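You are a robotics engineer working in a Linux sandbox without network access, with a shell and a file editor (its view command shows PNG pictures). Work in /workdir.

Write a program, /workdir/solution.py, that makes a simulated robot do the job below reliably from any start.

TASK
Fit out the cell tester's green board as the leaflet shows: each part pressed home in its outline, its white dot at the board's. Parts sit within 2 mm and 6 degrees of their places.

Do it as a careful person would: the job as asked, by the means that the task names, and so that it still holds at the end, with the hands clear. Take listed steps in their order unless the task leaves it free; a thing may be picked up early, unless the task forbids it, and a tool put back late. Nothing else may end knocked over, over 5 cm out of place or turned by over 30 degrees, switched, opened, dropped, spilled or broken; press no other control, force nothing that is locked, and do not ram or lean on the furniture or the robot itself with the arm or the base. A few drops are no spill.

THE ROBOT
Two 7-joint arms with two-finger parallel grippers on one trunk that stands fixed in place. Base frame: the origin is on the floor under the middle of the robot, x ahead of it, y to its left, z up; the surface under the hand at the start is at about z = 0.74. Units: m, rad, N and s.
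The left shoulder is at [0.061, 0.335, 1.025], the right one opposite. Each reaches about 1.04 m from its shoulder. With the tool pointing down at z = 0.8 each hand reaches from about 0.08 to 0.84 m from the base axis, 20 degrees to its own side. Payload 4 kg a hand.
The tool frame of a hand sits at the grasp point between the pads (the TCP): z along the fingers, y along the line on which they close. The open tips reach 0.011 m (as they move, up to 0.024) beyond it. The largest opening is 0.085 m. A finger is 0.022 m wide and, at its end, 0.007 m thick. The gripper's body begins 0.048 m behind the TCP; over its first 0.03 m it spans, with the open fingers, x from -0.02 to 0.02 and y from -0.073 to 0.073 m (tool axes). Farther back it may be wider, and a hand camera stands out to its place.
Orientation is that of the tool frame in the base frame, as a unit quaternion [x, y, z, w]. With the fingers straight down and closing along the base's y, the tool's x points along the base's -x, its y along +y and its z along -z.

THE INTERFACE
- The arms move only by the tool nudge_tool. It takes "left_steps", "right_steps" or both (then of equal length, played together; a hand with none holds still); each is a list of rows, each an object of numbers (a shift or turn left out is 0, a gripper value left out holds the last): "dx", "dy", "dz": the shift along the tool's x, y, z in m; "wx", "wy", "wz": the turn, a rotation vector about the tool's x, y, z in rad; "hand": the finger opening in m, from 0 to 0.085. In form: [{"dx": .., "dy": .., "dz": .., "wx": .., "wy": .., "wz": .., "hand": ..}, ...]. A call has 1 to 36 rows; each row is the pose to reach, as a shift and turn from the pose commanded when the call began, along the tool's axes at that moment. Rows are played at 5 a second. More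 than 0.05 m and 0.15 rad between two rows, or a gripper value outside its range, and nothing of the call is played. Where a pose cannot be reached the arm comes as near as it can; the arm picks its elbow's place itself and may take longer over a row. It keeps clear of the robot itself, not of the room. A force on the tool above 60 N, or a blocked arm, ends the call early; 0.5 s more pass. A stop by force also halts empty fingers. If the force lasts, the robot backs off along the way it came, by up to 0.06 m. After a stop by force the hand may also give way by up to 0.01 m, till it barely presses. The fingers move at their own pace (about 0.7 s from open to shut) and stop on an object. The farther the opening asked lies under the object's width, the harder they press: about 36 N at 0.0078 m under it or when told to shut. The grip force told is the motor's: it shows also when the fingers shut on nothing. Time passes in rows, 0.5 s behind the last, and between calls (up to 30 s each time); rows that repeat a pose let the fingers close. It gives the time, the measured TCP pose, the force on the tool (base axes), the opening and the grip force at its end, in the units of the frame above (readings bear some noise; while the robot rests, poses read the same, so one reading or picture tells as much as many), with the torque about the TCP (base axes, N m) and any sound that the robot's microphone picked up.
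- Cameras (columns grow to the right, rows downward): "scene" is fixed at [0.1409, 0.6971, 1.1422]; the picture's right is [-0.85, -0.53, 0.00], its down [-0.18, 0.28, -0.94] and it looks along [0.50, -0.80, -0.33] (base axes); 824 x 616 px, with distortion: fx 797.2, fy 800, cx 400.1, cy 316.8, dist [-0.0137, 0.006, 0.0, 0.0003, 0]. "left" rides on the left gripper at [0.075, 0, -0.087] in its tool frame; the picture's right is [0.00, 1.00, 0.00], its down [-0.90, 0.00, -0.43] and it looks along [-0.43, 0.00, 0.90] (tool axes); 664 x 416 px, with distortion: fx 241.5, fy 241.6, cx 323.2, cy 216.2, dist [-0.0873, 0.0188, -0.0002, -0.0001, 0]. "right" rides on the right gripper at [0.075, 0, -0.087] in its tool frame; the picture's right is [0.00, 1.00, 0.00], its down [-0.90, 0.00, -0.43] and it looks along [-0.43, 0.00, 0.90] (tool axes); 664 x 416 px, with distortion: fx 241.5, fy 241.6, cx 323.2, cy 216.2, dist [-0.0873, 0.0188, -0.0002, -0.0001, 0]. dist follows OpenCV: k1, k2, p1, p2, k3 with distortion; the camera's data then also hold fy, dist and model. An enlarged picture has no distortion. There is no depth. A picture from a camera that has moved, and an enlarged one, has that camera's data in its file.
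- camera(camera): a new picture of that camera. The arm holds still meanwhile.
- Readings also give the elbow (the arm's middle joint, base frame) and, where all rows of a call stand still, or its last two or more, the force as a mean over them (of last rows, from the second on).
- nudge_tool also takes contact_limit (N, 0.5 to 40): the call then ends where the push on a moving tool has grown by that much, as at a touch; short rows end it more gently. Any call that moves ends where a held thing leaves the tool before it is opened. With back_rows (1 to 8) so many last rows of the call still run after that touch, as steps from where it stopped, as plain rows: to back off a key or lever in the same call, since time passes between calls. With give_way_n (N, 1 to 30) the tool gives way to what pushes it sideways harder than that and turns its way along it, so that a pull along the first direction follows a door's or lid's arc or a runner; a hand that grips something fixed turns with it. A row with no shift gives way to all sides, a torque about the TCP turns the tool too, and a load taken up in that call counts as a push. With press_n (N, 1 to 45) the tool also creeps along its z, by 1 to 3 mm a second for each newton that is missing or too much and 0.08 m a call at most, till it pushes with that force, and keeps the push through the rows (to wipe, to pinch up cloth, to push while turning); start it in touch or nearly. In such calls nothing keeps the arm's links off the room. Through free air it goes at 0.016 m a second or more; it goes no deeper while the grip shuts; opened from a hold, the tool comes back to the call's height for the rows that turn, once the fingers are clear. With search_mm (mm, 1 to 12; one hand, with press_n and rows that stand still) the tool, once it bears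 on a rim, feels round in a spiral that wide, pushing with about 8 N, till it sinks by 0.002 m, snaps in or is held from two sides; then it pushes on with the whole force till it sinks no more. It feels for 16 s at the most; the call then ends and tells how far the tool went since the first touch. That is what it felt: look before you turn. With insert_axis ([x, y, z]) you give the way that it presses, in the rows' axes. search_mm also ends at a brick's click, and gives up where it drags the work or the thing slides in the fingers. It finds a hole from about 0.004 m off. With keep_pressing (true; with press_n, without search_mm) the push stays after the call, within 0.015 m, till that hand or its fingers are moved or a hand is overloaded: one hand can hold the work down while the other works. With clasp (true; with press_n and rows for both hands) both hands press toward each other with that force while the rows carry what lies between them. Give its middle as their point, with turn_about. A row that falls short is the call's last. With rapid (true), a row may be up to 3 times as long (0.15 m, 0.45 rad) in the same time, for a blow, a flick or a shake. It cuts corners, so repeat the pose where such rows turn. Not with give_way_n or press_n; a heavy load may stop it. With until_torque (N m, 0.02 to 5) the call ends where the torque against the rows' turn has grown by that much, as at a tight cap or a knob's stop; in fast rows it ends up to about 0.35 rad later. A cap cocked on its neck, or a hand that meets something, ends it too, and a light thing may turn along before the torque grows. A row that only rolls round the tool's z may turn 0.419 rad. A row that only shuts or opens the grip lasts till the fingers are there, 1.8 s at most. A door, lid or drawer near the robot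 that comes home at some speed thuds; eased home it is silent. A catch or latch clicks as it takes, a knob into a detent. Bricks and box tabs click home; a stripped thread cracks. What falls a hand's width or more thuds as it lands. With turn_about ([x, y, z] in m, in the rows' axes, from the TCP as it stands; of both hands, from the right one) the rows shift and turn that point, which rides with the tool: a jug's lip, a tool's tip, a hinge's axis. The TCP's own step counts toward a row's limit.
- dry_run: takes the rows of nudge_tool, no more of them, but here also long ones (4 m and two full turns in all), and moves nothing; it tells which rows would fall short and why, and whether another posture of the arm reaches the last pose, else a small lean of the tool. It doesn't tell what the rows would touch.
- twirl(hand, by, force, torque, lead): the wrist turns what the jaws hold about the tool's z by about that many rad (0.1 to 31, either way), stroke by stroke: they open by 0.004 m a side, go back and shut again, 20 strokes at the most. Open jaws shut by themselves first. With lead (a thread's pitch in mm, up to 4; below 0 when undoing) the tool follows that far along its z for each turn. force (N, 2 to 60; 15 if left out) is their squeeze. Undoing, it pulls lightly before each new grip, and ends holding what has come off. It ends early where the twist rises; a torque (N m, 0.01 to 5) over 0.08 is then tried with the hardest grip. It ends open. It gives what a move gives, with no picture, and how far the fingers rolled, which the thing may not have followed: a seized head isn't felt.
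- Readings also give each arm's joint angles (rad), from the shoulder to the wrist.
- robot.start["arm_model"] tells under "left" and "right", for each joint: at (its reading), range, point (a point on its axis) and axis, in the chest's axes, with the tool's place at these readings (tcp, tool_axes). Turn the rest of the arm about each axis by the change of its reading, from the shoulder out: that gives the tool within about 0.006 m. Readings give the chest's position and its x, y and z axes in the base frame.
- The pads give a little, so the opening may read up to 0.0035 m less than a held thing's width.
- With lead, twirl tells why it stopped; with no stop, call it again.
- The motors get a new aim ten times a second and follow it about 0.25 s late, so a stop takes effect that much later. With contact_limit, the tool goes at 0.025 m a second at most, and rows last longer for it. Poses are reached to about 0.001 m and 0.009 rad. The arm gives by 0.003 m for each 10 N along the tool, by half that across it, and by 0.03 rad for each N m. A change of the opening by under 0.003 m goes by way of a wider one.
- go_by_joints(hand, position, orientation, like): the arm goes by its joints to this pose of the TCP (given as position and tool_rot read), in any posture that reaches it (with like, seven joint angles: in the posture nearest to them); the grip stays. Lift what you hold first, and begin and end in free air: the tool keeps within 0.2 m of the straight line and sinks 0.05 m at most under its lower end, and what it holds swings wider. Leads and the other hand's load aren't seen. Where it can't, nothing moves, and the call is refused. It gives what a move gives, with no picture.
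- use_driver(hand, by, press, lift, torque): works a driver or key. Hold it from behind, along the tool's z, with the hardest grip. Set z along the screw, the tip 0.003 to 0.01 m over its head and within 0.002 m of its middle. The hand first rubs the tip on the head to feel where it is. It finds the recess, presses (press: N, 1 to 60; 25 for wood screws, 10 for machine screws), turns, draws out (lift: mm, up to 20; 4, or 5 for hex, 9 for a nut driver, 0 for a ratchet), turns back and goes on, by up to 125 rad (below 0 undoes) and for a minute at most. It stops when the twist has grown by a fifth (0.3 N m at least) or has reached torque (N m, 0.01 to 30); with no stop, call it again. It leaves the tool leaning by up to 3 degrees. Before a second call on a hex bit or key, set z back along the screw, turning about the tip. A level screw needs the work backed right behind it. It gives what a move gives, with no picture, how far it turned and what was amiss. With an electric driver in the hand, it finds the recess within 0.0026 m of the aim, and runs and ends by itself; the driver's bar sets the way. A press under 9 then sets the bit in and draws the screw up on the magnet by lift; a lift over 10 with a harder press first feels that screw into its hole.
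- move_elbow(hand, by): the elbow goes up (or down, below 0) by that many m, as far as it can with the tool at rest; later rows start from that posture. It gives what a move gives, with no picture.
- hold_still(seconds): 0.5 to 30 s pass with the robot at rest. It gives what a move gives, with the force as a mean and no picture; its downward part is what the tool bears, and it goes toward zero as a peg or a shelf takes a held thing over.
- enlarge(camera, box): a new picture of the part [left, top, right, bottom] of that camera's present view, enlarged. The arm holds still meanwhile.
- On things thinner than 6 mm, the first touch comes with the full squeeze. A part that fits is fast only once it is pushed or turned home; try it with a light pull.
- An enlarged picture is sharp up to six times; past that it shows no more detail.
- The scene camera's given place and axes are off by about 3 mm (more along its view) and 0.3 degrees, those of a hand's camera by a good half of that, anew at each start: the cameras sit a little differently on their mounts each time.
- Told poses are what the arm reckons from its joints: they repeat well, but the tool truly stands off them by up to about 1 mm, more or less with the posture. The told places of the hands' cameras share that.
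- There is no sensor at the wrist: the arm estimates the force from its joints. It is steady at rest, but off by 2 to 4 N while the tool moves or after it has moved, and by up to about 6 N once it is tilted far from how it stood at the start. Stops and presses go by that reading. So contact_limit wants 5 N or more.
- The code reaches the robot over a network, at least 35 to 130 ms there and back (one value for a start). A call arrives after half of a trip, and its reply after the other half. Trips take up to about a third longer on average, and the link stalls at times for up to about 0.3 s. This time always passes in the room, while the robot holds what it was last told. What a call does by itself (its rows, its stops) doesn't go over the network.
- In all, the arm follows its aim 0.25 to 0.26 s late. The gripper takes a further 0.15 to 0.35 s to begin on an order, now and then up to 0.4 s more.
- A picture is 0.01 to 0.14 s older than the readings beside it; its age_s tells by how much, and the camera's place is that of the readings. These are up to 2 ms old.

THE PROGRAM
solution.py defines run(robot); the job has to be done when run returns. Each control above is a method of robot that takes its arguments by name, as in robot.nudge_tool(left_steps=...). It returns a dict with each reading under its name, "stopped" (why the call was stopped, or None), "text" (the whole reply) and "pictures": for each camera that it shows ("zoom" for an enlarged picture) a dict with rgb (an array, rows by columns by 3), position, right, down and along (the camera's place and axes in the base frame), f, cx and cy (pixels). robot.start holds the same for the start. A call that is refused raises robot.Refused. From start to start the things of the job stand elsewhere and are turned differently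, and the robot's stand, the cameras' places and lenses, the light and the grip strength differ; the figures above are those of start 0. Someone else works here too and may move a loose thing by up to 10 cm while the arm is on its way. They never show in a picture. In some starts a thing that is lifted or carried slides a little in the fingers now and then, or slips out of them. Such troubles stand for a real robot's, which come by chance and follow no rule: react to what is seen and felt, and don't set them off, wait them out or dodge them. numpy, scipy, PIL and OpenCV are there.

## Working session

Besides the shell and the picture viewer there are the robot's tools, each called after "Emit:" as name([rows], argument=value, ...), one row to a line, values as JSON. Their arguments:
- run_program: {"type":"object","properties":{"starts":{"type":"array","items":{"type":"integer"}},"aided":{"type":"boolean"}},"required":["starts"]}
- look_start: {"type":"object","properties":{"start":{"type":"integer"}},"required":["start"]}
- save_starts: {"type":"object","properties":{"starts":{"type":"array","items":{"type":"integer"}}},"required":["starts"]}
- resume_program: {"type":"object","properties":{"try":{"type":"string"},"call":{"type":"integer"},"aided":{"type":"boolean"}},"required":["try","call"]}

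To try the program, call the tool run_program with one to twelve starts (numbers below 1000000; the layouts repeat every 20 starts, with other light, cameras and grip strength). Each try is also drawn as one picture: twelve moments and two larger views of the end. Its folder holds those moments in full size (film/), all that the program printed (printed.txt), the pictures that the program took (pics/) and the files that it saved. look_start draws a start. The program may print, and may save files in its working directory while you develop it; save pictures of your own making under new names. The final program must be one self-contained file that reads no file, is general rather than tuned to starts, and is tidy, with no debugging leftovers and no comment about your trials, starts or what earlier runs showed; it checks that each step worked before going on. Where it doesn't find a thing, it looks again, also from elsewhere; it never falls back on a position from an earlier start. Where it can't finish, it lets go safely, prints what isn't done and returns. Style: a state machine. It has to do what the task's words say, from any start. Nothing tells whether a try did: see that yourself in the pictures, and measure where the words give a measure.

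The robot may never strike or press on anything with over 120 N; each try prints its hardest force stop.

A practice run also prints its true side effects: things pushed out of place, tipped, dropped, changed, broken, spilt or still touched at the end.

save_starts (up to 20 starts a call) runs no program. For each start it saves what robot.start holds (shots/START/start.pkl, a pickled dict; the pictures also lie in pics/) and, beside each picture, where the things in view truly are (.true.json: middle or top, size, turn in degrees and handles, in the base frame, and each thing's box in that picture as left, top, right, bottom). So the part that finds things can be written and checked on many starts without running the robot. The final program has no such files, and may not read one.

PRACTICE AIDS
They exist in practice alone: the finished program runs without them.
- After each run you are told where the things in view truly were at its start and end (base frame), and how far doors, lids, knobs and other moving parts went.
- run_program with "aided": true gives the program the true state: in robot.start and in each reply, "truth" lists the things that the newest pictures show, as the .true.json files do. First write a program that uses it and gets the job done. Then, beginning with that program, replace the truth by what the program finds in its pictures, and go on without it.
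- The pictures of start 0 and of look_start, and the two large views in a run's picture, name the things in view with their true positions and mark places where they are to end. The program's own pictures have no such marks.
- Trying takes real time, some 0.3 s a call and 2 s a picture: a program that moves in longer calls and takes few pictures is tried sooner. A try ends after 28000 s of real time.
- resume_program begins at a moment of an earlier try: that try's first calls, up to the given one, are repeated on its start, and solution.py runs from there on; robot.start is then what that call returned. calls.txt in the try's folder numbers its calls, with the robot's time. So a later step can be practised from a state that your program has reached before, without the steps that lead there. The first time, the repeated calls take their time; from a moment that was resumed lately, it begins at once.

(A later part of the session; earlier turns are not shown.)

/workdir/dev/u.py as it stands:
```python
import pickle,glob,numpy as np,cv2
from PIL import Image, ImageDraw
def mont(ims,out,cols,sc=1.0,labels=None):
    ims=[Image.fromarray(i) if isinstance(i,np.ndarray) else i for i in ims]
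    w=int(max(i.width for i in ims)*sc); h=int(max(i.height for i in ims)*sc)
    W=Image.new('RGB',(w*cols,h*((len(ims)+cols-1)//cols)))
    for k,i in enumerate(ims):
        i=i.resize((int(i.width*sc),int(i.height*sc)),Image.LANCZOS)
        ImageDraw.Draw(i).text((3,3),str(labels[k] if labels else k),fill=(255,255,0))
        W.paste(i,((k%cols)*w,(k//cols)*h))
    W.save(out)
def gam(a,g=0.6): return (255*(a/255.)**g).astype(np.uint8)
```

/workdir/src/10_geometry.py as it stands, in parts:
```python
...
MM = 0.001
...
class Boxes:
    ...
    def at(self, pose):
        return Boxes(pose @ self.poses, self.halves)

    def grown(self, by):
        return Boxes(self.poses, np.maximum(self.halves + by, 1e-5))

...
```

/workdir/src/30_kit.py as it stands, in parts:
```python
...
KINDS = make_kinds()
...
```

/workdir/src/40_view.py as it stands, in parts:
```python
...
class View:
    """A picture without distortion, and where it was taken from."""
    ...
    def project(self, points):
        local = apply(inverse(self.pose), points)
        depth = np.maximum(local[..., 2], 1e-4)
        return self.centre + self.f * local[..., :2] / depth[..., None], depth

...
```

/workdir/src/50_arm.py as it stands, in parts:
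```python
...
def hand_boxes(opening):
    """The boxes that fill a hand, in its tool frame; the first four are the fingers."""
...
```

Emit:
run_program(starts=[8,9,10,11,12,13,14,15,16,17,18,19], aided=true)

```text
start 8: the program ran to its end; ended at 38 s after 49 calls; force stops 0; side effects: none; picture: runs/009_start8/film.png
truly, at the start (base frame, m): processor module middle [0.591, 0.209, 0.753], turned -139.0 degrees; relay middle [0.778, 0.221, 0.751], turned 94.0 degrees; charger card middle [0.684, 0.234, 0.763], turned -87.0 degrees; charger card middle [0.618, 0.368, 0.763], turned -87.0 degrees; terminal plug middle [0.602, 0.323, 0.752], turned -76.0 degrees; fuse middle [0.658, 0.45, 0.743], turned -160.0 degrees; buzzer middle [0.531, 0.145, 0.748], turned -140.0 degrees; display module middle [0.455, -0.085, 0.746], turned 26.0 degrees; radio module middle [0.617, -0.328, 0.752], turned 147.0 degrees; relay middle [0.595, -0.117, 0.748], turned 178.0 degrees; charger card middle [0.623, -0.191, 0.763], turned -87.0 degrees; charger card middle [0.627, -0.265, 0.763], turned -87.0 degrees; terminal plug middle [0.529, -0.04, 0.746], turned 165.0 degrees; knurled knob middle [0.521, -0.139, 0.749], turned -150.0 degrees; first module board middle [0.622, 0.302, 0.747], turned -87.0 degrees; green main board middle [0.65, 0.03, 0.759], turned -90.0 degrees
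truly, at the end (base frame, m): processor module middle [0.591, 0.209, 0.753], turned -139.0 degrees; relay middle [0.778, 0.221, 0.751], turned 94.0 degrees; charger card middle [0.684, 0.234, 0.763], turned -87.0 degrees; charger card middle [0.618, 0.368, 0.763], turned -87.0 degrees; terminal plug middle [0.602, 0.323, 0.752], turned -76.0 degrees; fuse middle [0.658, 0.45, 0.743], turned -160.0 degrees; buzzer middle [0.531, 0.145, 0.748], turned -140.0 degrees; display module middle [0.455, -0.085, 0.746], turned 26.0 degrees; radio module middle [0.617, -0.328, 0.752], turned 147.0 degrees; relay middle [0.595, -0.117, 0.748], turned 178.0 degrees; charger card middle [0.623, -0.191, 0.763], turned -87.0 degrees; charger card middle [0.627, -0.265, 0.763], turned -87.0 degrees; terminal plug middle [0.529, -0.04, 0.746], turned 165.0 degrees; knurled knob middle [0.521, -0.139, 0.749], turned -150.0 degrees; green main board middle [0.65, 0.03, 0.759], turned -90.0 degrees; first module board middle [0.622, 0.302, 0.747], turned -87.0 degrees

start 9: the program ran to its end; ended at 37 s after 49 calls; force stops 0; side effects: none; picture: runs/009_start9/film.png
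truly, at the start (base frame, m): processor module middle [0.703, 0.259, 0.747], turned -120.0 degrees; relay middle [0.468, 0.25, 0.757], turned 179.0 degrees; charger card middle [0.614, 0.224, 0.763], turned -92.0 degrees; charger card middle [0.561, 0.364, 0.763], turned -92.0 degrees; terminal plug middle [0.44, 0.307, 0.746], turned 115.0 degrees; fuse middle [0.465, 0.198, 0.748], turned -123.0 degrees; buzzer middle [0.641, 0.455, 0.748], turned 53.0 degrees; display module middle [0.424, -0.133, 0.746], turned -9.0 degrees; radio module middle [0.599, -0.368, 0.746], turned 85.0 degrees; relay middle [0.536, -0.339, 0.757], turned 91.0 degrees; charger card middle [0.56, -0.174, 0.763], turned -90.0 degrees; charger card middle [0.56, -0.248, 0.763], turned -90.0 degrees; terminal plug middle [0.694, -0.229, 0.746], turned 129.0 degrees; knurled knob middle [0.453, -0.007, 0.748], turned 39.0 degrees; second module board middle [0.56, -0.24, 0.747], turned -90.0 degrees; green main board middle [0.6, 0.03, 0.759], turned -90.0 degrees
truly, at the end (base frame, m): processor module middle [0.703, 0.259, 0.747], turned -120.0 degrees; relay middle [0.468, 0.25, 0.757], turned 179.0 degrees; charger card middle [0.614, 0.224, 0.763], turned -92.0 degrees; charger card middle [0.561, 0.364, 0.763], turned -92.0 degrees; terminal plug middle [0.44, 0.307, 0.746], turned 115.0 degrees; fuse middle [0.465, 0.198, 0.748], turned -123.0 degrees; buzzer middle [0.641, 0.455, 0.748], turned 53.0 degrees; display module middle [0.424, -0.133, 0.746], turned -9.0 degrees; radio module middle [0.599, -0.368, 0.746], turned 85.0 degrees; relay middle [0.536, -0.339, 0.757], turned 91.0 degrees; charger card middle [0.56, -0.174, 0.763], turned -90.0 degrees; charger card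 middle [0.56, -0.248, 0.763], turned -90.0 degrees; terminal plug middle [0.694, -0.229, 0.746], turned 129.0 degrees; knurled knob middle [0.453, -0.007, 0.748], turned 39.0 degrees; green main board middle [0.6, 0.03, 0.759], turned -90.0 degrees; first module board middle [0.558, 0.298, 0.747], turned -92.0 degrees

start 10: the program ran to its end; ended at 34 s after 49 calls; force stops 0; side effects: none; picture: runs/009_start10/film.png
truly, at the start (base frame, m): processor module middle [0.702, 0.147, 0.747], turned 54.0 degrees; relay middle [0.647, 0.223, 0.757], turned 125.0 degrees; charger card middle [0.614, 0.206, 0.763], turned -90.0 degrees; charger card middle [0.556, 0.344, 0.763], turned -90.0 degrees; terminal plug middle [0.555, 0.158, 0.75], turned -117.0 degrees; fuse middle [0.388, 0.3, 0.743], turned 116.0 degrees; buzzer middle [0.689, 0.29, 0.748], turned -34.0 degrees; display module middle [0.435, -0.107, 0.746], turned 38.0 degrees; radio module middle [0.491, -0.443, 0.746], turned 82.0 degrees; relay middle [0.442, -0.426, 0.751], turned 84.0 degrees; charger card middle [0.567, -0.209, 0.763], turned -94.0 degrees; charger card middle [0.562, -0.283, 0.763], turned -94.0 degrees; terminal plug middle [0.7, -0.325, 0.746], turned -4.0 degrees; knurled knob middle [0.593, -0.295, 0.754], turned -85.0 degrees; second module board middle [0.562, -0.275, 0.747], turned -94.0 degrees; green main board middle [0.6, -0.02, 0.759], turned -90.0 degrees
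truly, at the end (base frame, m): processor module middle [0.702, 0.147, 0.747], turned 54.0 degrees; relay middle [0.647, 0.223, 0.757], turned 125.0 degrees; charger card middle [0.614, 0.206, 0.763], turned -90.0 degrees; charger card middle [0.556, 0.344, 0.763], turned -90.0 degrees; terminal plug middle [0.555, 0.158, 0.75], turned -117.0 degrees; fuse middle [0.388, 0.3, 0.743], turned 116.0 degrees; buzzer middle [0.689, 0.29, 0.748], turned -34.0 degrees; display module middle [0.435, -0.107, 0.746], turned 38.0 degrees; charger card middle [0.567, -0.209, 0.763], turned -94.0 degrees; charger card middle [0.562, -0.283, 0.763], turned -94.0 degrees; terminal plug middle [0.7, -0.325, 0.746], turned -4.0 degrees; knurled knob middle [0.593, -0.295, 0.754], turned -85.0 degrees; green main board middle [0.6, -0.02, 0.759], turned -90.0 degrees; second module board middle [0.562, -0.275, 0.747], turned -94.0 degrees; first module board middle [0.556, 0.278, 0.747], turned -90.0 degrees; cell tester leaflet middle [0.889, -0.097, 0.873], turned -85.0 degrees

start 11: the program ran to its end; ended at 32 s after 50 calls; force stops 0; side effects: none; picture: runs/009_start11/film.png
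truly, at the start (base frame, m): processor module middle [0.46, 0.22, 0.752], turned -156.0 degrees; relay middle [0.439, 0.322, 0.751], turned 112.0 degrees; charger card middle [0.618, 0.128, 0.763], turned -90.0 degrees; charger card middle [0.56, 0.266, 0.763], turned -90.0 degrees; terminal plug middle [0.445, -0.075, 0.746], turned -24.0 degrees; fuse middle [0.633, 0.089, 0.748], turned -55.0 degrees; buzzer middle [0.652, 0.316, 0.748], turned 115.0 degrees; display module middle [0.513, -0.423, 0.752], turned 48.0 degrees; radio module middle [0.407, -0.212, 0.746], turned 57.0 degrees; relay middle [0.736, -0.277, 0.751], turned 172.0 degrees; charger card middle [0.576, -0.264, 0.763], turned -89.0 degrees; charger card middle [0.577, -0.338, 0.763], turned -89.0 degrees; terminal plug middle [0.543, -0.211, 0.747], turned -164.0 degrees; knurled knob middle [0.459, -0.121, 0.748], turned -175.0 degrees; first module board middle [0.56, 0.2, 0.747], turned -90.0 degrees; green main board middle [0.6, -0.07, 0.759], turned -90.0 degrees
truly, at the end (base frame, m): processor module middle [0.46, 0.22, 0.752], turned -156.0 degrees; relay middle [0.439, 0.322, 0.751], turned 112.0 degrees; charger card middle [0.618, 0.128, 0.763], turned -90.0 degrees; charger card middle [0.56, 0.266, 0.763], turned -90.0 degrees; terminal plug middle [0.445, -0.075, 0.746], turned -24.0 degrees; fuse middle [0.633, 0.089, 0.748], turned -55.0 degrees; buzzer middle [0.652, 0.316, 0.748], turned 115.0 degrees; display module middle [0.513, -0.423, 0.752], turned 48.0 degrees; radio module middle [0.407, -0.212, 0.746], turned 57.0 degrees; relay middle [0.736, -0.277, 0.751], turned 172.0 degrees; charger card middle [0.576, -0.264, 0.763], turned -89.0 degrees; charger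 card middle [0.577, -0.338, 0.763], turned -89.0 degrees; terminal plug middle [0.543, -0.211, 0.747], turned -164.0 degrees; knurled knob middle [0.459, -0.121, 0.748], turned -175.0 degrees; green main board middle [0.6, -0.07, 0.759], turned -90.0 degrees; second module board middle [0.577, -0.33, 0.747], turned -89.0 degrees

start 12: the program ran to its end; ended at 39 s after 49 calls; force stops 0; side effects: none; picture: runs/009_start12/film.png
truly, at the start (base frame, m): processor module middle [0.546, 0.307, 0.749], turned -151.0 degrees; relay middle [0.415, 0.059, 0.751], turned -1.0 degrees; charger card middle [0.62, 0.116, 0.763], turned -89.0 degrees; charger card middle [0.561, 0.254, 0.763], turned -89.0 degrees; terminal plug middle [0.437, 0.213, 0.746], turned 82.0 degrees; fuse middle [0.48, -0.1, 0.743], turned -59.0 degrees; buzzer middle [0.606, 0.329, 0.748], turned -160.0 degrees; display module middle [0.466, -0.163, 0.746], turned -14.0 degrees; radio module middle [0.73, -0.031, 0.746], turned 98.0 degrees; relay middle [0.548, -0.436, 0.757], turned -66.0 degrees; charger card middle [0.537, -0.303, 0.763], turned -90.0 degrees; charger card middle [0.537, -0.377, 0.763], turned -90.0 degrees; terminal plug middle [0.387, -0.207, 0.746], turned 91.0 degrees; knurled knob middle [0.705, -0.275, 0.748], turned -4.0 degrees; first module board middle [0.561, 0.188, 0.747], turned -89.0 degrees; green main board middle [0.6, -0.07, 0.759], turned -90.0 degrees
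truly, at the end (base frame, m): processor module middle [0.546, 0.307, 0.749], turned -151.0 degrees; relay middle [0.415, 0.059, 0.751], turned -1.0 degrees; charger card middle [0.62, 0.116, 0.763], turned -89.0 degrees; charger card middle [0.561, 0.254, 0.763], turned -89.0 degrees; terminal plug middle [0.437, 0.213, 0.746], turned 82.0 degrees; fuse middle [0.48, -0.1, 0.743], turned -59.0 degrees; buzzer middle [0.606, 0.329, 0.748], turned -160.0 degrees; display module middle [0.466, -0.163, 0.746], turned -14.0 degrees; radio module middle [0.73, -0.031, 0.746], turned 98.0 degrees; relay middle [0.548, -0.436, 0.757], turned -66.0 degrees; charger card middle [0.537, -0.303, 0.763], turned -90.0 degrees; charger card middle [0.537, -0.377, 0.763], turned -90.0 degrees; terminal plug middle [0.387, -0.207, 0.746], turned 91.0 degrees; knurled knob middle [0.705, -0.275, 0.748], turned -4.0 degrees; green main board middle [0.6, -0.07, 0.759], turned -90.0 degrees; first module board middle [0.561, 0.188, 0.747], turned -89.0 degrees

start 13: the program ran to its end; ended at 36 s after 50 calls; force stops 0; side effects: none; picture: runs/009_start13/film.png
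truly, at the start (base frame, m): processor module middle [0.697, 0.323, 0.747], turned -59.0 degrees; relay middle [0.474, 0.286, 0.757], turned 4.0 degrees; charger card middle [0.618, 0.128, 0.763], turned -90.0 degrees; charger card middle [0.56, 0.266, 0.763], turned -90.0 degrees; terminal plug middle [0.482, -0.062, 0.746], turned 33.0 degrees; fuse middle [0.581, 0.317, 0.749], turned 161.0 degrees; buzzer middle [0.471, -0.138, 0.748], turned -138.0 degrees; display module middle [0.476, -0.357, 0.752], turned 180.0 degrees; radio module middle [0.414, -0.256, 0.746], turned 46.0 degrees; relay middle [0.685, -0.283, 0.751], turned 157.0 degrees; charger card middle [0.555, -0.257, 0.763], turned -90.0 degrees; charger card middle [0.555, -0.331, 0.763], turned -90.0 degrees; terminal plug middle [0.656, -0.481, 0.746], turned -109.0 degrees; knurled knob middle [0.465, -0.098, 0.748], turned 130.0 degrees; second module board middle [0.555, -0.323, 0.747], turned -90.0 degrees; yellow lead middle [0.677, -0.532, 0.742]
truly, at the end (base frame, m): processor module middle [0.697, 0.323, 0.747], turned -59.0 degrees; relay middle [0.474, 0.286, 0.757], turned 4.0 degrees; charger card middle [0.618, 0.128, 0.763], turned -90.0 degrees; charger card middle [0.56, 0.266, 0.763], turned -90.0 degrees; terminal plug middle [0.482, -0.062, 0.746], turned 33.0 degrees; fuse middle [0.581, 0.317, 0.749], turned 161.0 degrees; buzzer middle [0.471, -0.138, 0.748], turned -138.0 degrees; display module middle [0.476, -0.357, 0.752], turned 180.0 degrees; radio module middle [0.414, -0.256, 0.746], turned 46.0 degrees; relay middle [0.685, -0.283, 0.751], turned 157.0 degrees; charger card middle [0.555, -0.257, 0.763], turned -90.0 degrees; charger card middle [0.555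, -0.331, 0.763], turned -90.0 degrees; terminal plug middle [0.656, -0.481, 0.746], turned -109.0 degrees; knurled knob middle [0.465, -0.098, 0.748], turned 130.0 degrees; green main board middle [0.6, -0.07, 0.759], turned -90.0 degrees; second module board middle [0.555, -0.323, 0.747], turned -90.0 degrees

start 14: the program ran to its end; ended at 39 s after 49 calls; force stops 0; side effects: none; picture: runs/009_start14/film.png
truly, at the start (base frame, m): processor module middle [0.736, 0.414, 0.747], turned -139.0 degrees; relay middle [0.5, 0.007, 0.751], turned 18.0 degrees; charger card middle [0.668, 0.228, 0.763], turned -90.0 degrees; charger card middle [0.61, 0.366, 0.763], turned -90.0 degrees; terminal plug middle [0.71, 0.236, 0.751], turned 5.0 degrees; fuse middle [0.596, 0.441, 0.743], turned -138.0 degrees; buzzer middle [0.462, -0.04, 0.748], turned 120.0 degrees; display module middle [0.573, -0.418, 0.746], turned 82.0 degrees; radio module middle [0.518, -0.042, 0.746], turned -164.0 degrees; relay middle [0.785, -0.037, 0.751], turned -127.0 degrees; charger card middle [0.61, -0.174, 0.763], turned -90.0 degrees; charger card middle [0.61, -0.248, 0.763], turned -90.0 degrees; terminal plug middle [0.761, -0.208, 0.746], turned -66.0 degrees; knurled knob middle [0.6, -0.317, 0.754], turned -152.0 degrees; second module board middle [0.61, -0.24, 0.747], turned -90.0 degrees; green main board middle [0.65, 0.03, 0.759], turned -90.0 degrees
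truly, at the end (base frame, m): processor module middle [0.736, 0.414, 0.747], turned -139.0 degrees; relay middle [0.5, 0.007, 0.751], turned 18.0 degrees; charger card middle [0.668, 0.228, 0.763], turned -90.0 degrees; charger card middle [0.61, 0.366, 0.763], turned -90.0 degrees; terminal plug middle [0.71, 0.236, 0.751], turned 5.0 degrees; fuse middle [0.596, 0.441, 0.743], turned -138.0 degrees; buzzer middle [0.462, -0.04, 0.748], turned 120.0 degrees; display module middle [0.573, -0.418, 0.746], turned 82.0 degrees; radio module middle [0.518, -0.042, 0.746], turned -164.0 degrees; relay middle [0.785, -0.037, 0.751], turned -127.0 degrees; charger card middle [0.61, -0.174, 0.763], turned -90.0 degrees; charger card middle [0.61, -0.248, 0.763], turned -90.0 degrees; terminal plug middle [0.761, -0.208, 0.746], turned -66.0 degrees; knurled knob middle [0.6, -0.317, 0.754], turned -152.0 degrees; green main board middle [0.65, 0.03, 0.759], turned -90.0 degrees; second module board middle [0.61, -0.24, 0.747], turned -90.0 degrees

start 15: the program ran to its end; ended at 38 s after 49 calls; force stops 0; side effects: none; picture: runs/009_start15/film.png
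truly, at the start (base frame, m): processor module middle [0.423, 0.061, 0.747], turned 106.0 degrees; relay middle [0.586, 0.306, 0.757], turned -36.0 degrees; charger card middle [0.618, 0.128, 0.763], turned -90.0 degrees; charger card middle [0.56, 0.266, 0.763], turned -90.0 degrees; terminal plug middle [0.709, 0.138, 0.746], turned 157.0 degrees; fuse middle [0.547, 0.181, 0.748], turned -91.0 degrees; buzzer middle [0.581, 0.217, 0.754], turned 70.0 degrees; display module middle [0.614, -0.238, 0.752], turned -105.0 degrees; radio module middle [0.7, -0.259, 0.746], turned 5.0 degrees; relay middle [0.553, -0.479, 0.751], turned -71.0 degrees; charger card middle [0.56, -0.274, 0.763], turned -90.0 degrees; charger card middle [0.56, -0.348, 0.763], turned -90.0 degrees; terminal plug middle [0.455, -0.102, 0.746], turned 157.0 degrees; knurled knob middle [0.441, -0.362, 0.748], turned 43.0 degrees; first module board middle [0.56, 0.2, 0.747], turned -90.0 degrees; green main board middle [0.6, -0.07, 0.759], turned -90.0 degrees
truly, at the end (base frame, m): processor module middle [0.423, 0.061, 0.747], turned 106.0 degrees; relay middle [0.586, 0.306, 0.757], turned -36.0 degrees; charger card middle [0.618, 0.128, 0.763], turned -90.0 degrees; charger card middle [0.56, 0.266, 0.763], turned -90.0 degrees; terminal plug middle [0.709, 0.138, 0.746], turned 157.0 degrees; fuse middle [0.547, 0.181, 0.748], turned -91.0 degrees; buzzer middle [0.581, 0.217, 0.754], turned 70.0 degrees; display module middle [0.614, -0.238, 0.752], turned -105.0 degrees; radio module middle [0.7, -0.259, 0.746], turned 5.0 degrees; relay middle [0.553, -0.479, 0.751], turned -71.0 degrees; charger card middle [0.56, -0.274, 0.763], turned -90.0 degrees; charger card middle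 [0.56, -0.348, 0.763], turned -90.0 degrees; terminal plug middle [0.455, -0.102, 0.746], turned 157.0 degrees; knurled knob middle [0.441, -0.362, 0.748], turned 43.0 degrees; green main board middle [0.6, -0.07, 0.759], turned -90.0 degrees; cell tester leaflet middle [0.848, -0.039, 0.873], turned -91.0 degrees

start 16: the program ran to its end; ended at 41 s after 50 calls; force stops 0; side effects: none; picture: runs/009_start16/film.png
truly, at the start (base frame, m): processor module middle [0.481, 0.168, 0.747], turned 83.0 degrees; relay middle [0.501, 0.019, 0.751], turned -63.0 degrees; charger card middle [0.677, 0.104, 0.763], turned -90.0 degrees; charger card middle [0.619, 0.242, 0.763], turned -90.0 degrees; terminal plug middle [0.489, -0.048, 0.746], turned -178.0 degrees; fuse middle [0.567, 0.113, 0.753], turned -19.0 degrees; buzzer middle [0.617, 0.329, 0.748], turned -80.0 degrees; display module middle [0.749, -0.259, 0.746], turned -33.0 degrees; radio module middle [0.442, -0.09, 0.746], turned 8.0 degrees; relay middle [0.46, -0.233, 0.751], turned 68.0 degrees; charger card middle [0.61, -0.274, 0.763], turned -90.0 degrees; charger card middle [0.61, -0.348, 0.763], turned -90.0 degrees; terminal plug middle [0.637, -0.263, 0.752], turned -11.0 degrees; knurled knob middle [0.528, -0.372, 0.754], turned 103.0 degrees; first module board middle [0.619, 0.176, 0.747], turned -90.0 degrees; green main board middle [0.65, -0.07, 0.759], turned -90.0 degrees
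truly, at the end (base frame, m): processor module middle [0.481, 0.168, 0.747], turned 83.0 degrees; relay middle [0.501, 0.019, 0.751], turned -63.0 degrees; charger card middle [0.677, 0.104, 0.763], turned -90.0 degrees; charger card middle [0.619, 0.242, 0.763], turned -90.0 degrees; terminal plug middle [0.489, -0.048, 0.746], turned -178.0 degrees; fuse middle [0.567, 0.113, 0.753], turned -19.0 degrees; buzzer middle [0.617, 0.329, 0.748], turned -80.0 degrees; display module middle [0.749, -0.259, 0.746], turned -33.0 degrees; radio module middle [0.442, -0.09, 0.746], turned 8.0 degrees; relay middle [0.46, -0.233, 0.751], turned 68.0 degrees; charger card middle [0.61, -0.274, 0.763], turned -90.0 degrees; charger card middle [0.61, -0.348, 0.763], turned -90.0 degrees; terminal plug middle [0.637, -0.263, 0.752], turned -11.0 degrees; knurled knob middle [0.528, -0.372, 0.754], turned 103.0 degrees; green main board middle [0.65, -0.07, 0.759], turned -90.0 degrees; first module board middle [0.619, 0.176, 0.747], turned -90.0 degrees

start 17: the program ran to its end; ended at 35 s after 49 calls; force stops 0; side effects: none; picture: runs/009_start17/film.png
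truly, at the start (base frame, m): processor module middle [0.57, 0.302, 0.753], turned 101.0 degrees; relay middle [0.492, -0.131, 0.751], turned -167.0 degrees; charger card middle [0.668, 0.128, 0.763], turned -90.0 degrees; charger card middle [0.61, 0.266, 0.763], turned -90.0 degrees; terminal plug middle [0.585, 0.166, 0.752], turned -4.0 degrees; fuse middle [0.71, 0.099, 0.746], turned 177.0 degrees; buzzer middle [0.594, 0.357, 0.748], turned 134.0 degrees; display module middle [0.453, -0.237, 0.746], turned -135.0 degrees; radio module middle [0.755, -0.265, 0.746], turned -163.0 degrees; relay middle [0.814, -0.336, 0.751], turned 111.0 degrees; charger card middle [0.61, -0.274, 0.763], turned -90.0 degrees; charger card middle [0.61, -0.348, 0.763], turned -90.0 degrees; terminal plug middle [0.641, -0.456, 0.751], turned -118.0 degrees; knurled knob middle [0.716, -0.357, 0.751], turned 55.0 degrees; green main board middle [0.65, -0.07, 0.759], turned -90.0 degrees; second module board middle [0.61, -0.34, 0.747], turned -90.0 degrees
truly, at the end (base frame, m): processor module middle [0.57, 0.302, 0.753], turned 101.0 degrees; relay middle [0.492, -0.131, 0.751], turned -167.0 degrees; charger card middle [0.668, 0.128, 0.763], turned -90.0 degrees; charger card middle [0.61, 0.266, 0.763], turned -90.0 degrees; terminal plug middle [0.585, 0.166, 0.752], turned -4.0 degrees; fuse middle [0.71, 0.099, 0.746], turned 177.0 degrees; buzzer middle [0.594, 0.357, 0.748], turned 134.0 degrees; display module middle [0.453, -0.237, 0.746], turned -135.0 degrees; radio module middle [0.755, -0.265, 0.746], turned -163.0 degrees; relay middle [0.814, -0.336, 0.751], turned 111.0 degrees; charger card middle [0.61, -0.274, 0.763], turned -90.0 degrees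; charger card middle [0.61, -0.348, 0.763], turned -90.0 degrees; terminal plug middle [0.641, -0.456, 0.751], turned -118.0 degrees; knurled knob middle [0.716, -0.357, 0.751], turned 55.0 degrees; green main board middle [0.65, -0.07, 0.759], turned -90.0 degrees; second module board middle [0.61, -0.34, 0.747], turned -90.0 degrees

start 18: the program ran to its end; ended at 37 s after 50 calls; force stops 0; side effects: none; picture: runs/009_start18/film.png
truly, at the start (base frame, m): processor module middle [0.443, 0.208, 0.747], turned -17.0 degrees; relay middle [0.455, 0.416, 0.751], turned -74.0 degrees; charger card middle [0.624, 0.312, 0.763], turned -93.0 degrees; charger card middle [0.574, 0.453, 0.763], turned -93.0 degrees; terminal plug middle [0.68, 0.3, 0.746], turned -80.0 degrees; fuse middle [0.383, 0.017, 0.743], turned 121.0 degrees; buzzer middle [0.491, 0.381, 0.754], turned -76.0 degrees; display module middle [0.644, -0.076, 0.749], turned -26.0 degrees; radio module middle [0.465, 0.072, 0.746], turned 61.0 degrees; relay middle [0.68, -0.189, 0.749], turned 83.0 degrees; charger card middle [0.56, -0.124, 0.763], turned -90.0 degrees; charger card middle [0.56, -0.198, 0.763], turned -90.0 degrees; terminal plug middle [0.457, -0.3, 0.747], turned 103.0 degrees; knurled knob middle [0.532, -0.081, 0.754], turned -148.0 degrees; first module board middle [0.57, 0.387, 0.747], turned -93.0 degrees; second module board middle [0.56, -0.19, 0.747], turned -90.0 degrees
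truly, at the end (base frame, m): processor module middle [0.443, 0.208, 0.747], turned -17.0 degrees; relay middle [0.455, 0.416, 0.751], turned -74.0 degrees; charger card middle [0.624, 0.312, 0.763], turned -93.0 degrees; charger card middle [0.574, 0.453, 0.763], turned -93.0 degrees; terminal plug middle [0.68, 0.3, 0.746], turned -80.0 degrees; fuse middle [0.383, 0.017, 0.743], turned 121.0 degrees; buzzer middle [0.491, 0.381, 0.754], turned -76.0 degrees; display module middle [0.644, -0.076, 0.749], turned -26.0 degrees; radio module middle [0.465, 0.072, 0.746], turned 61.0 degrees; relay middle [0.68, -0.189, 0.749], turned 83.0 degrees; charger card middle [0.56, -0.124, 0.763], turned -90.0 degrees; charger card middle [0.56, -0.198, 0.763], turned -90.0 degrees; knurled knob middle [0.532, -0.081, 0.754], turned -148.0 degrees; green main board middle [0.6, 0.08, 0.759], turned -90.0 degrees; first module board middle [0.57, 0.387, 0.747], turned -93.0 degrees; second module board middle [0.56, -0.19, 0.747], turned -90.0 degrees

start 19: the program ran to its end; ended at 39 s after 49 calls; force stops 0; side effects: none; picture: runs/009_start19/film.png
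truly, at the start (base frame, m): processor module middle [0.465, 0.331, 0.747], turned -175.0 degrees; relay middle [0.685, 0.28, 0.757], turned 152.0 degrees; charger card middle [0.668, 0.178, 0.763], turned -90.0 degrees; charger card middle [0.61, 0.316, 0.763], turned -90.0 degrees; terminal plug middle [0.642, 0.309, 0.752], turned 92.0 degrees; fuse middle [0.598, 0.279, 0.748], turned 104.0 degrees; buzzer middle [0.501, 0.102, 0.748], turned 111.0 degrees; display module middle [0.664, -0.279, 0.752], turned 98.0 degrees; radio module middle [0.592, -0.385, 0.752], turned 48.0 degrees; relay middle [0.483, -0.078, 0.751], turned 113.0 degrees; charger card middle [0.61, -0.224, 0.763], turned -90.0 degrees; charger card middle [0.61, -0.298, 0.763], turned -90.0 degrees; terminal plug middle [0.521, -0.359, 0.752], turned 1.0 degrees; knurled knob middle [0.473, -0.161, 0.748], turned -105.0 degrees; second module board middle [0.61, -0.29, 0.747], turned -90.0 degrees; green main board middle [0.65, -0.02, 0.759], turned -90.0 degrees
truly, at the end (base frame, m): processor module middle [0.465, 0.331, 0.747], turned -175.0 degrees; relay middle [0.685, 0.28, 0.757], turned 152.0 degrees; charger card middle [0.668, 0.178, 0.763], turned -90.0 degrees; charger card middle [0.61, 0.316, 0.763], turned -90.0 degrees; terminal plug middle [0.642, 0.309, 0.752], turned 92.0 degrees; fuse middle [0.598, 0.279, 0.748], turned 104.0 degrees; buzzer middle [0.501, 0.102, 0.748], turned 111.0 degrees; display module middle [0.664, -0.279, 0.752], turned 98.0 degrees; radio module middle [0.592, -0.385, 0.752], turned 48.0 degrees; relay middle [0.483, -0.078, 0.751], turned 113.0 degrees; charger card middle [0.61, -0.224, 0.763], turned -90.0 degrees; charger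 card middle [0.61, -0.298, 0.763], turned -90.0 degrees; terminal plug middle [0.521, -0.359, 0.752], turned 1.0 degrees; knurled knob middle [0.473, -0.161, 0.748], turned -105.0 degrees; green main board middle [0.65, -0.02, 0.759], turned -90.0 degrees; second module board middle [0.61, -0.29, 0.747], turned -90.0 degrees
```

```bash
cd /workdir
cat > dev/data.py <<'E'
from lib import *
def load(s):
    d=f'/workdir/runs/{"008" if s<8 else "009"}_start{s}/log.pkl'
    log=pickle.load(open(d,'rb'))
    for e in log:
        e['pic']['rgb']=cv2.imdecode(e['pic']['rgb'],1)
        h=e['hand']
        cover=hand_boxes(round(e['widths'][h],4)).at(e['poses'][h])[:-3]
        o='left' if h=='right' else 'right'
        cover=cover+hand_boxes(round(e['widths'][o],4)).at(e['poses'][o])
        e['view']=View(e['pic'],None,cover.grown(0.2*MM))
    return log
def start(s): return pickle.load(open(f'/workdir/shots/{s}/start.pkl','rb'))
NAME={'processor module':'processor','relay':'relay','charger card':'card','terminal plug':'plug','fuse':'fuse','buzzer':'buzzer','display module':'display','radio module':'radio','knurled knob':'knob'}
E
cat > dev/t1.py <<'E'
from data import *
import sys
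for s in (9,):
    log=load(s)
    mont([gam(e['pic']['rgb'],0.8) for e in log if e['what']=='tile'],'v/a.png',4,0.62)
    mont([gam(e['pic']['rgb'],0.8) for e in log if e['what']!='tile'],'v/b.png',5,0.5)
    print([(e['what'],round(e['view'].f)) for e in log])
E
python dev/t1.py
```

```text
[('fingers', 777), ('tile', 382), ('tile', 381), ('part', 1410), ('part', 1428), ('part', 1362), ('tile', 382), ('tile', 381), ('part', 1402), ('part', 1314), ('part', 1322), ('part', 1361), ('tile', 382), ('tile', 381), ('board', 417), ('board', 402), ('fingers', 777), ('tile', 382), ('tile', 381), ('part', 1320), ('part', 1384), ('part', 1206), ('tile', 382), ('tile', 381), ('part', 1361), ('part', 1273), ('part', 1315), ('part', 1412), ('tile', 382), ('tile', 381), ('board', 416), ('board', 400)]
```

View /workdir/v/a.png

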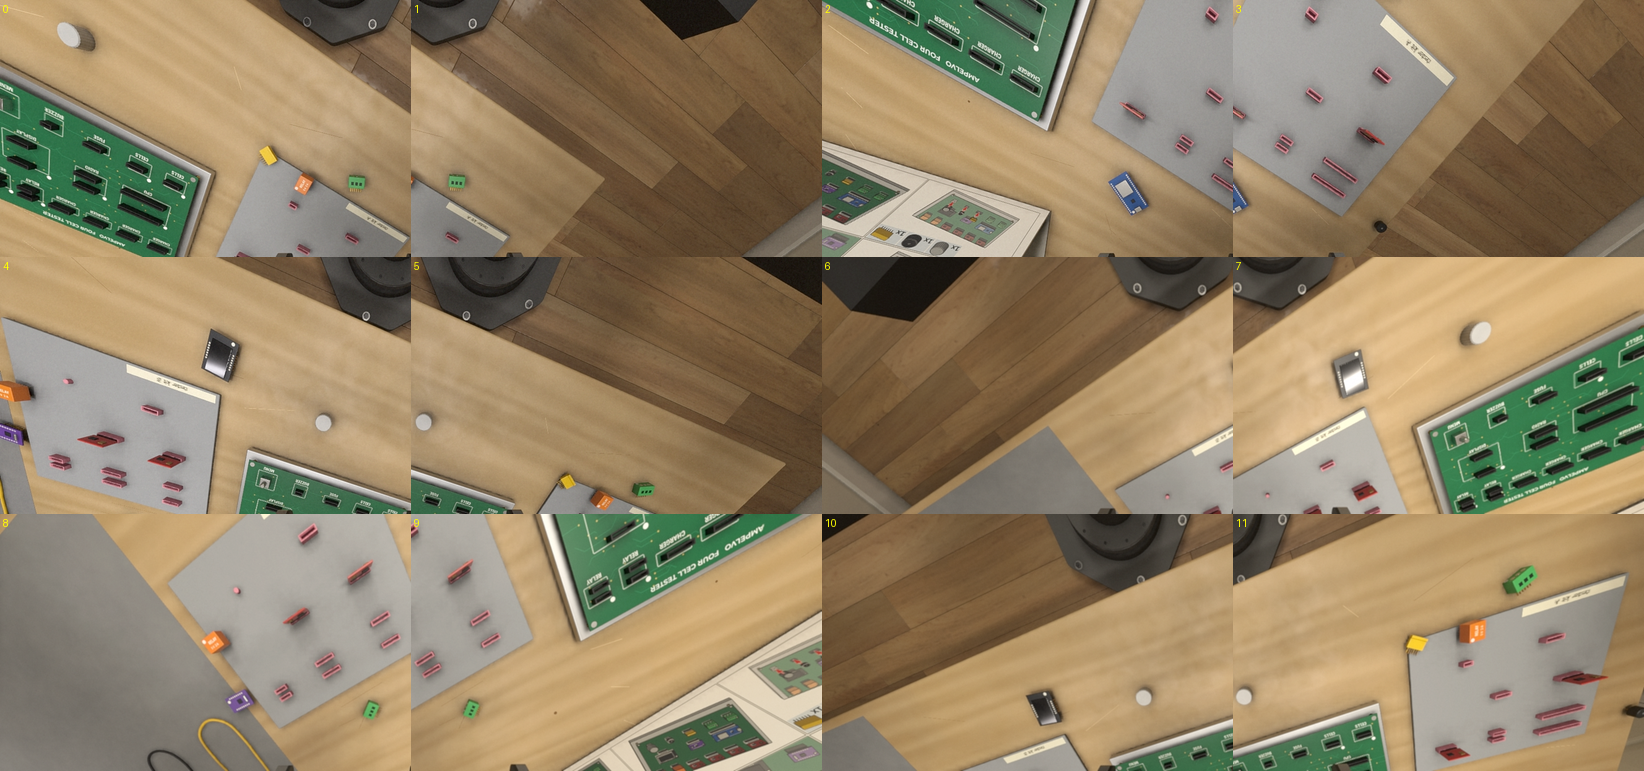

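View /workdir/v/b.png

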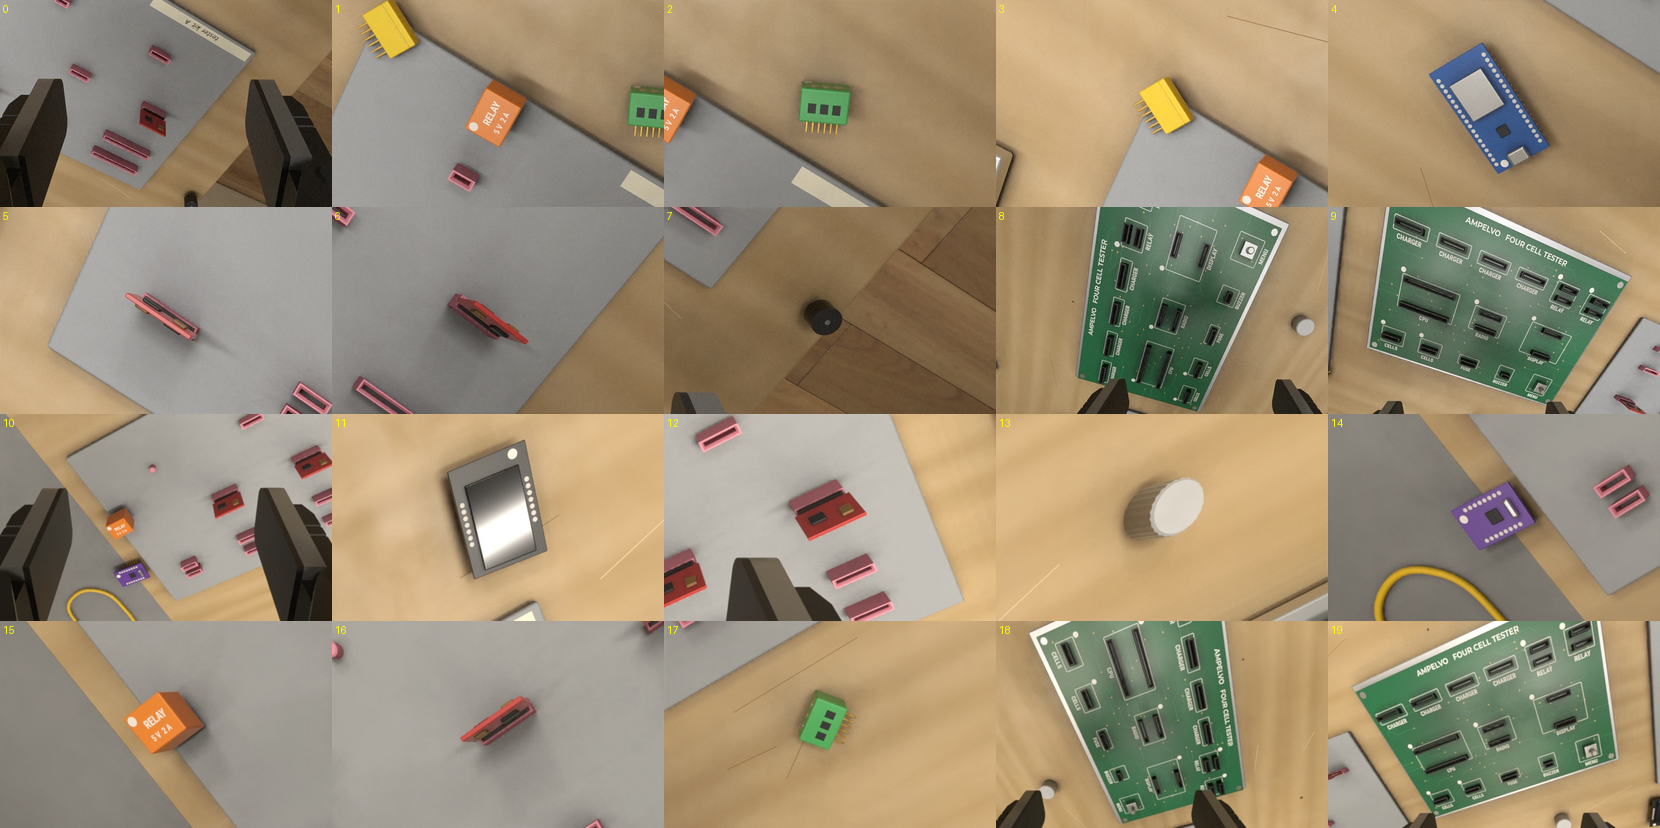

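```bash
cd /workdir && cat > dev/t1.py <<'E'
from data import *
rows={k:[] for k in KINDS}
for s in range(20):
    log=load(s); seen={}
    for e in log:
        if e['what']=='part' and e['part']['name'] in NAME:
            k=NAME[e['part']['name']]
            if k in seen: continue
            seen[k]=1
            v=e['view']; px,d=v.project(np.array(e['part']['centre']))
            r=int(0.03*v.f/d)
            rows[k].append((s,cv2.resize(cv2.getRectSubPix(v.rgb,(2*r,2*r),tuple(map(float,px))),(90,90),interpolation=cv2.INTER_AREA)))
ims=[]
for k in KINDS:
    d=dict(rows[k]); ims+= [d.get(s,np.zeros((90,90,3),np.uint8)) for s in range(20)]
mont(ims,'v/a.png',20,1,labels=['']*len(ims))
E
python dev/t1.py
```

```text
(no output)
```

View /workdir/v/a.png

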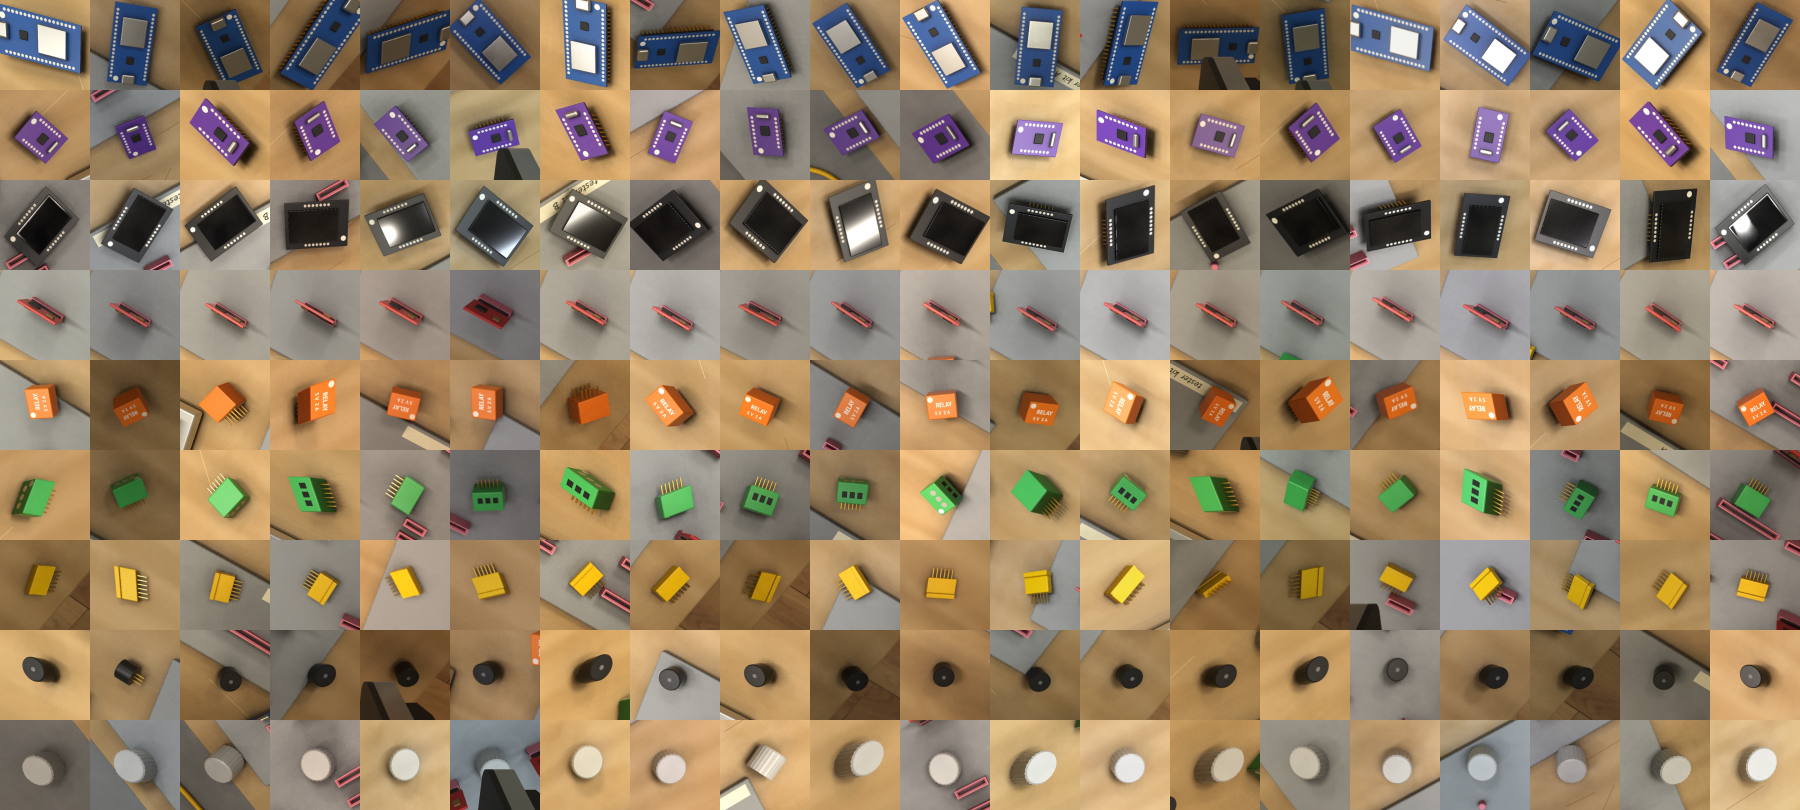

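```bash
cd /workdir && cat > dev/t1.py <<'E'
from data import *
# chroma scatter: hue vs sat for part zooms and tiles
def hs(rgb):
    h=cv2.cvtColor(cv2.GaussianBlur(rgb,(0,0),1.2).astype(np.float32)/255,cv2.COLOR_RGB2HSV); return h
def white(rgbs):
    a=np.concatenate([cv2.resize(r,None,fx=.25,fy=.25,interpolation=cv2.INTER_AREA).reshape(-1,3) for r in rgbs]).astype(float)
    a=a[(a.min(1)>50)&(a.max(1)<245)]
    l=np.log(a/a[:,1:2])[:,[0,2]]
    c=np.array([0.04,-0.04])
    for r in (0.18,0.12,0.08,0.06):
        m=np.linalg.norm(l-c,axis=1)<r; c=np.median(l[m],0)
    return c
H=np.zeros((2,400,1080,3)); N=np.zeros((2,400,1080))
for s in range(20):
    log=load(s); out=[]
    for hand in ('left','right'):
        c=white([e['view'].rgb for e in log if e['what']=='tile' and e['hand']==hand])
        cb=white([e['view'].rgb for e in log if e['what']=='board' and e['hand']==hand])
        out+=[c,cb]
        g=np.exp(-np.array([c[0],0,c[1]]))
        for e in log:
            if e['hand']!=hand or e['what']!='part': continue
            for k,gg in enumerate((1,g)):
                rgb=np.clip(e['view'].rgb*gg,0,255).astype(np.uint8)
                h=hs(rgb).reshape(-1,3); m=h[:,2]>0.12
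                x=(((h[m,0]+40)%360)*3).astype(int); y=(h[m,1]*399).astype(int)
                np.add.at(N[k],(y,x),1)
    print(s,*out)
for k in range(2):
    n=cv2.GaussianBlur(N[k],(0,0),1)
    yy,xx=np.mgrid[:400,:1080]
    hsv=np.dstack([(xx/3-40)%360,yy/399,np.clip(np.log10(n+1)/2.5,0,1)]).astype(np.float32)
    H[k]=cv2.cvtColor(hsv,cv2.COLOR_HSV2RGB)*255
im=np.vstack(H).astype(np.uint8)
im[:,::60]=90; im[::40]=90
cv2.imwrite('v/a.png',im[...,::-1])
E
python dev/t1.py
```

```text
0 [ 0.02 -0.07] [ 0.01 -0.09] [ 0.06 -0.08] [ 0.12 -0.17]
1 [ 0.01 -0.03] [ 0.01 -0.02] [-0.01 -0.01] [-0.01 -0.01]
2 [ 0.05 -0.09] [ 0.04 -0.08] [ 0.04 -0.08] [ 0.04 -0.07]
3 [ 0.04 -0.07] [ 0.03 -0.06] [ 0.08 -0.09] [ 0.08 -0.09]
4 [ 0.09 -0.1 ] [ 0.   -0.18] [ 0.01 -0.07] [ 0.06 -0.16]
5 [ 0.03 -0.01] [0.03 0.  ] [-0.07  0.01] [-0.01 -0.08]
6 [ 0.05 -0.1 ] [ 0.04 -0.08] [ 0.06 -0.14] [ 0.06 -0.14]
7 [ 0.02 -0.04] [ 0.02 -0.02] [ 0.06 -0.05] [ 0.06 -0.04]
8 [ 0.04 -0.07] [ 0.04 -0.06] [ 0.05 -0.09] [ 0.04 -0.08]
9 [ 0.02 -0.02] [ 0.01 -0.01] [ 0.04 -0.07] [ 0.03 -0.07]
10 [ 0.06 -0.08] [ 0.06 -0.07] [ 0.06 -0.07] [ 0.05 -0.06]
11 [ 0.   -0.03] [-0.01 -0.01] [-0.02 -0.04] [-0.02 -0.03]
12 [ 0.01 -0.02] [ 0.01 -0.01] [ 0.   -0.01] [ 0.   -0.01]
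13 [ 0.07 -0.13] [ 0.07 -0.11] [ 0.07 -0.14] [ 0.06 -0.13]
14 [-0.02 -0.06] [-0.03 -0.04] [ 0.05 -0.12] [ 0.05 -0.11]
15 [ 0.04 -0.06] [ 0.03 -0.06] [ 0.03 -0.04] [ 0.02 -0.03]
16 [0.01 0.02] [0.01 0.02] [-0.04  0.02] [-0.05  0.02]
17 [-0.01 -0.01] [-0.02  0.01] [ 0.02 -0.01] [ 0.01 -0.01]
18 [ 0.05 -0.12] [ 0.05 -0.1 ] [ 0.04 -0.1 ] [ 0.04 -0.1 ]
19 [ 0.06 -0.06] [ 0.05 -0.05] [ 0.01 -0.03] [ 0.   -0.03]
```

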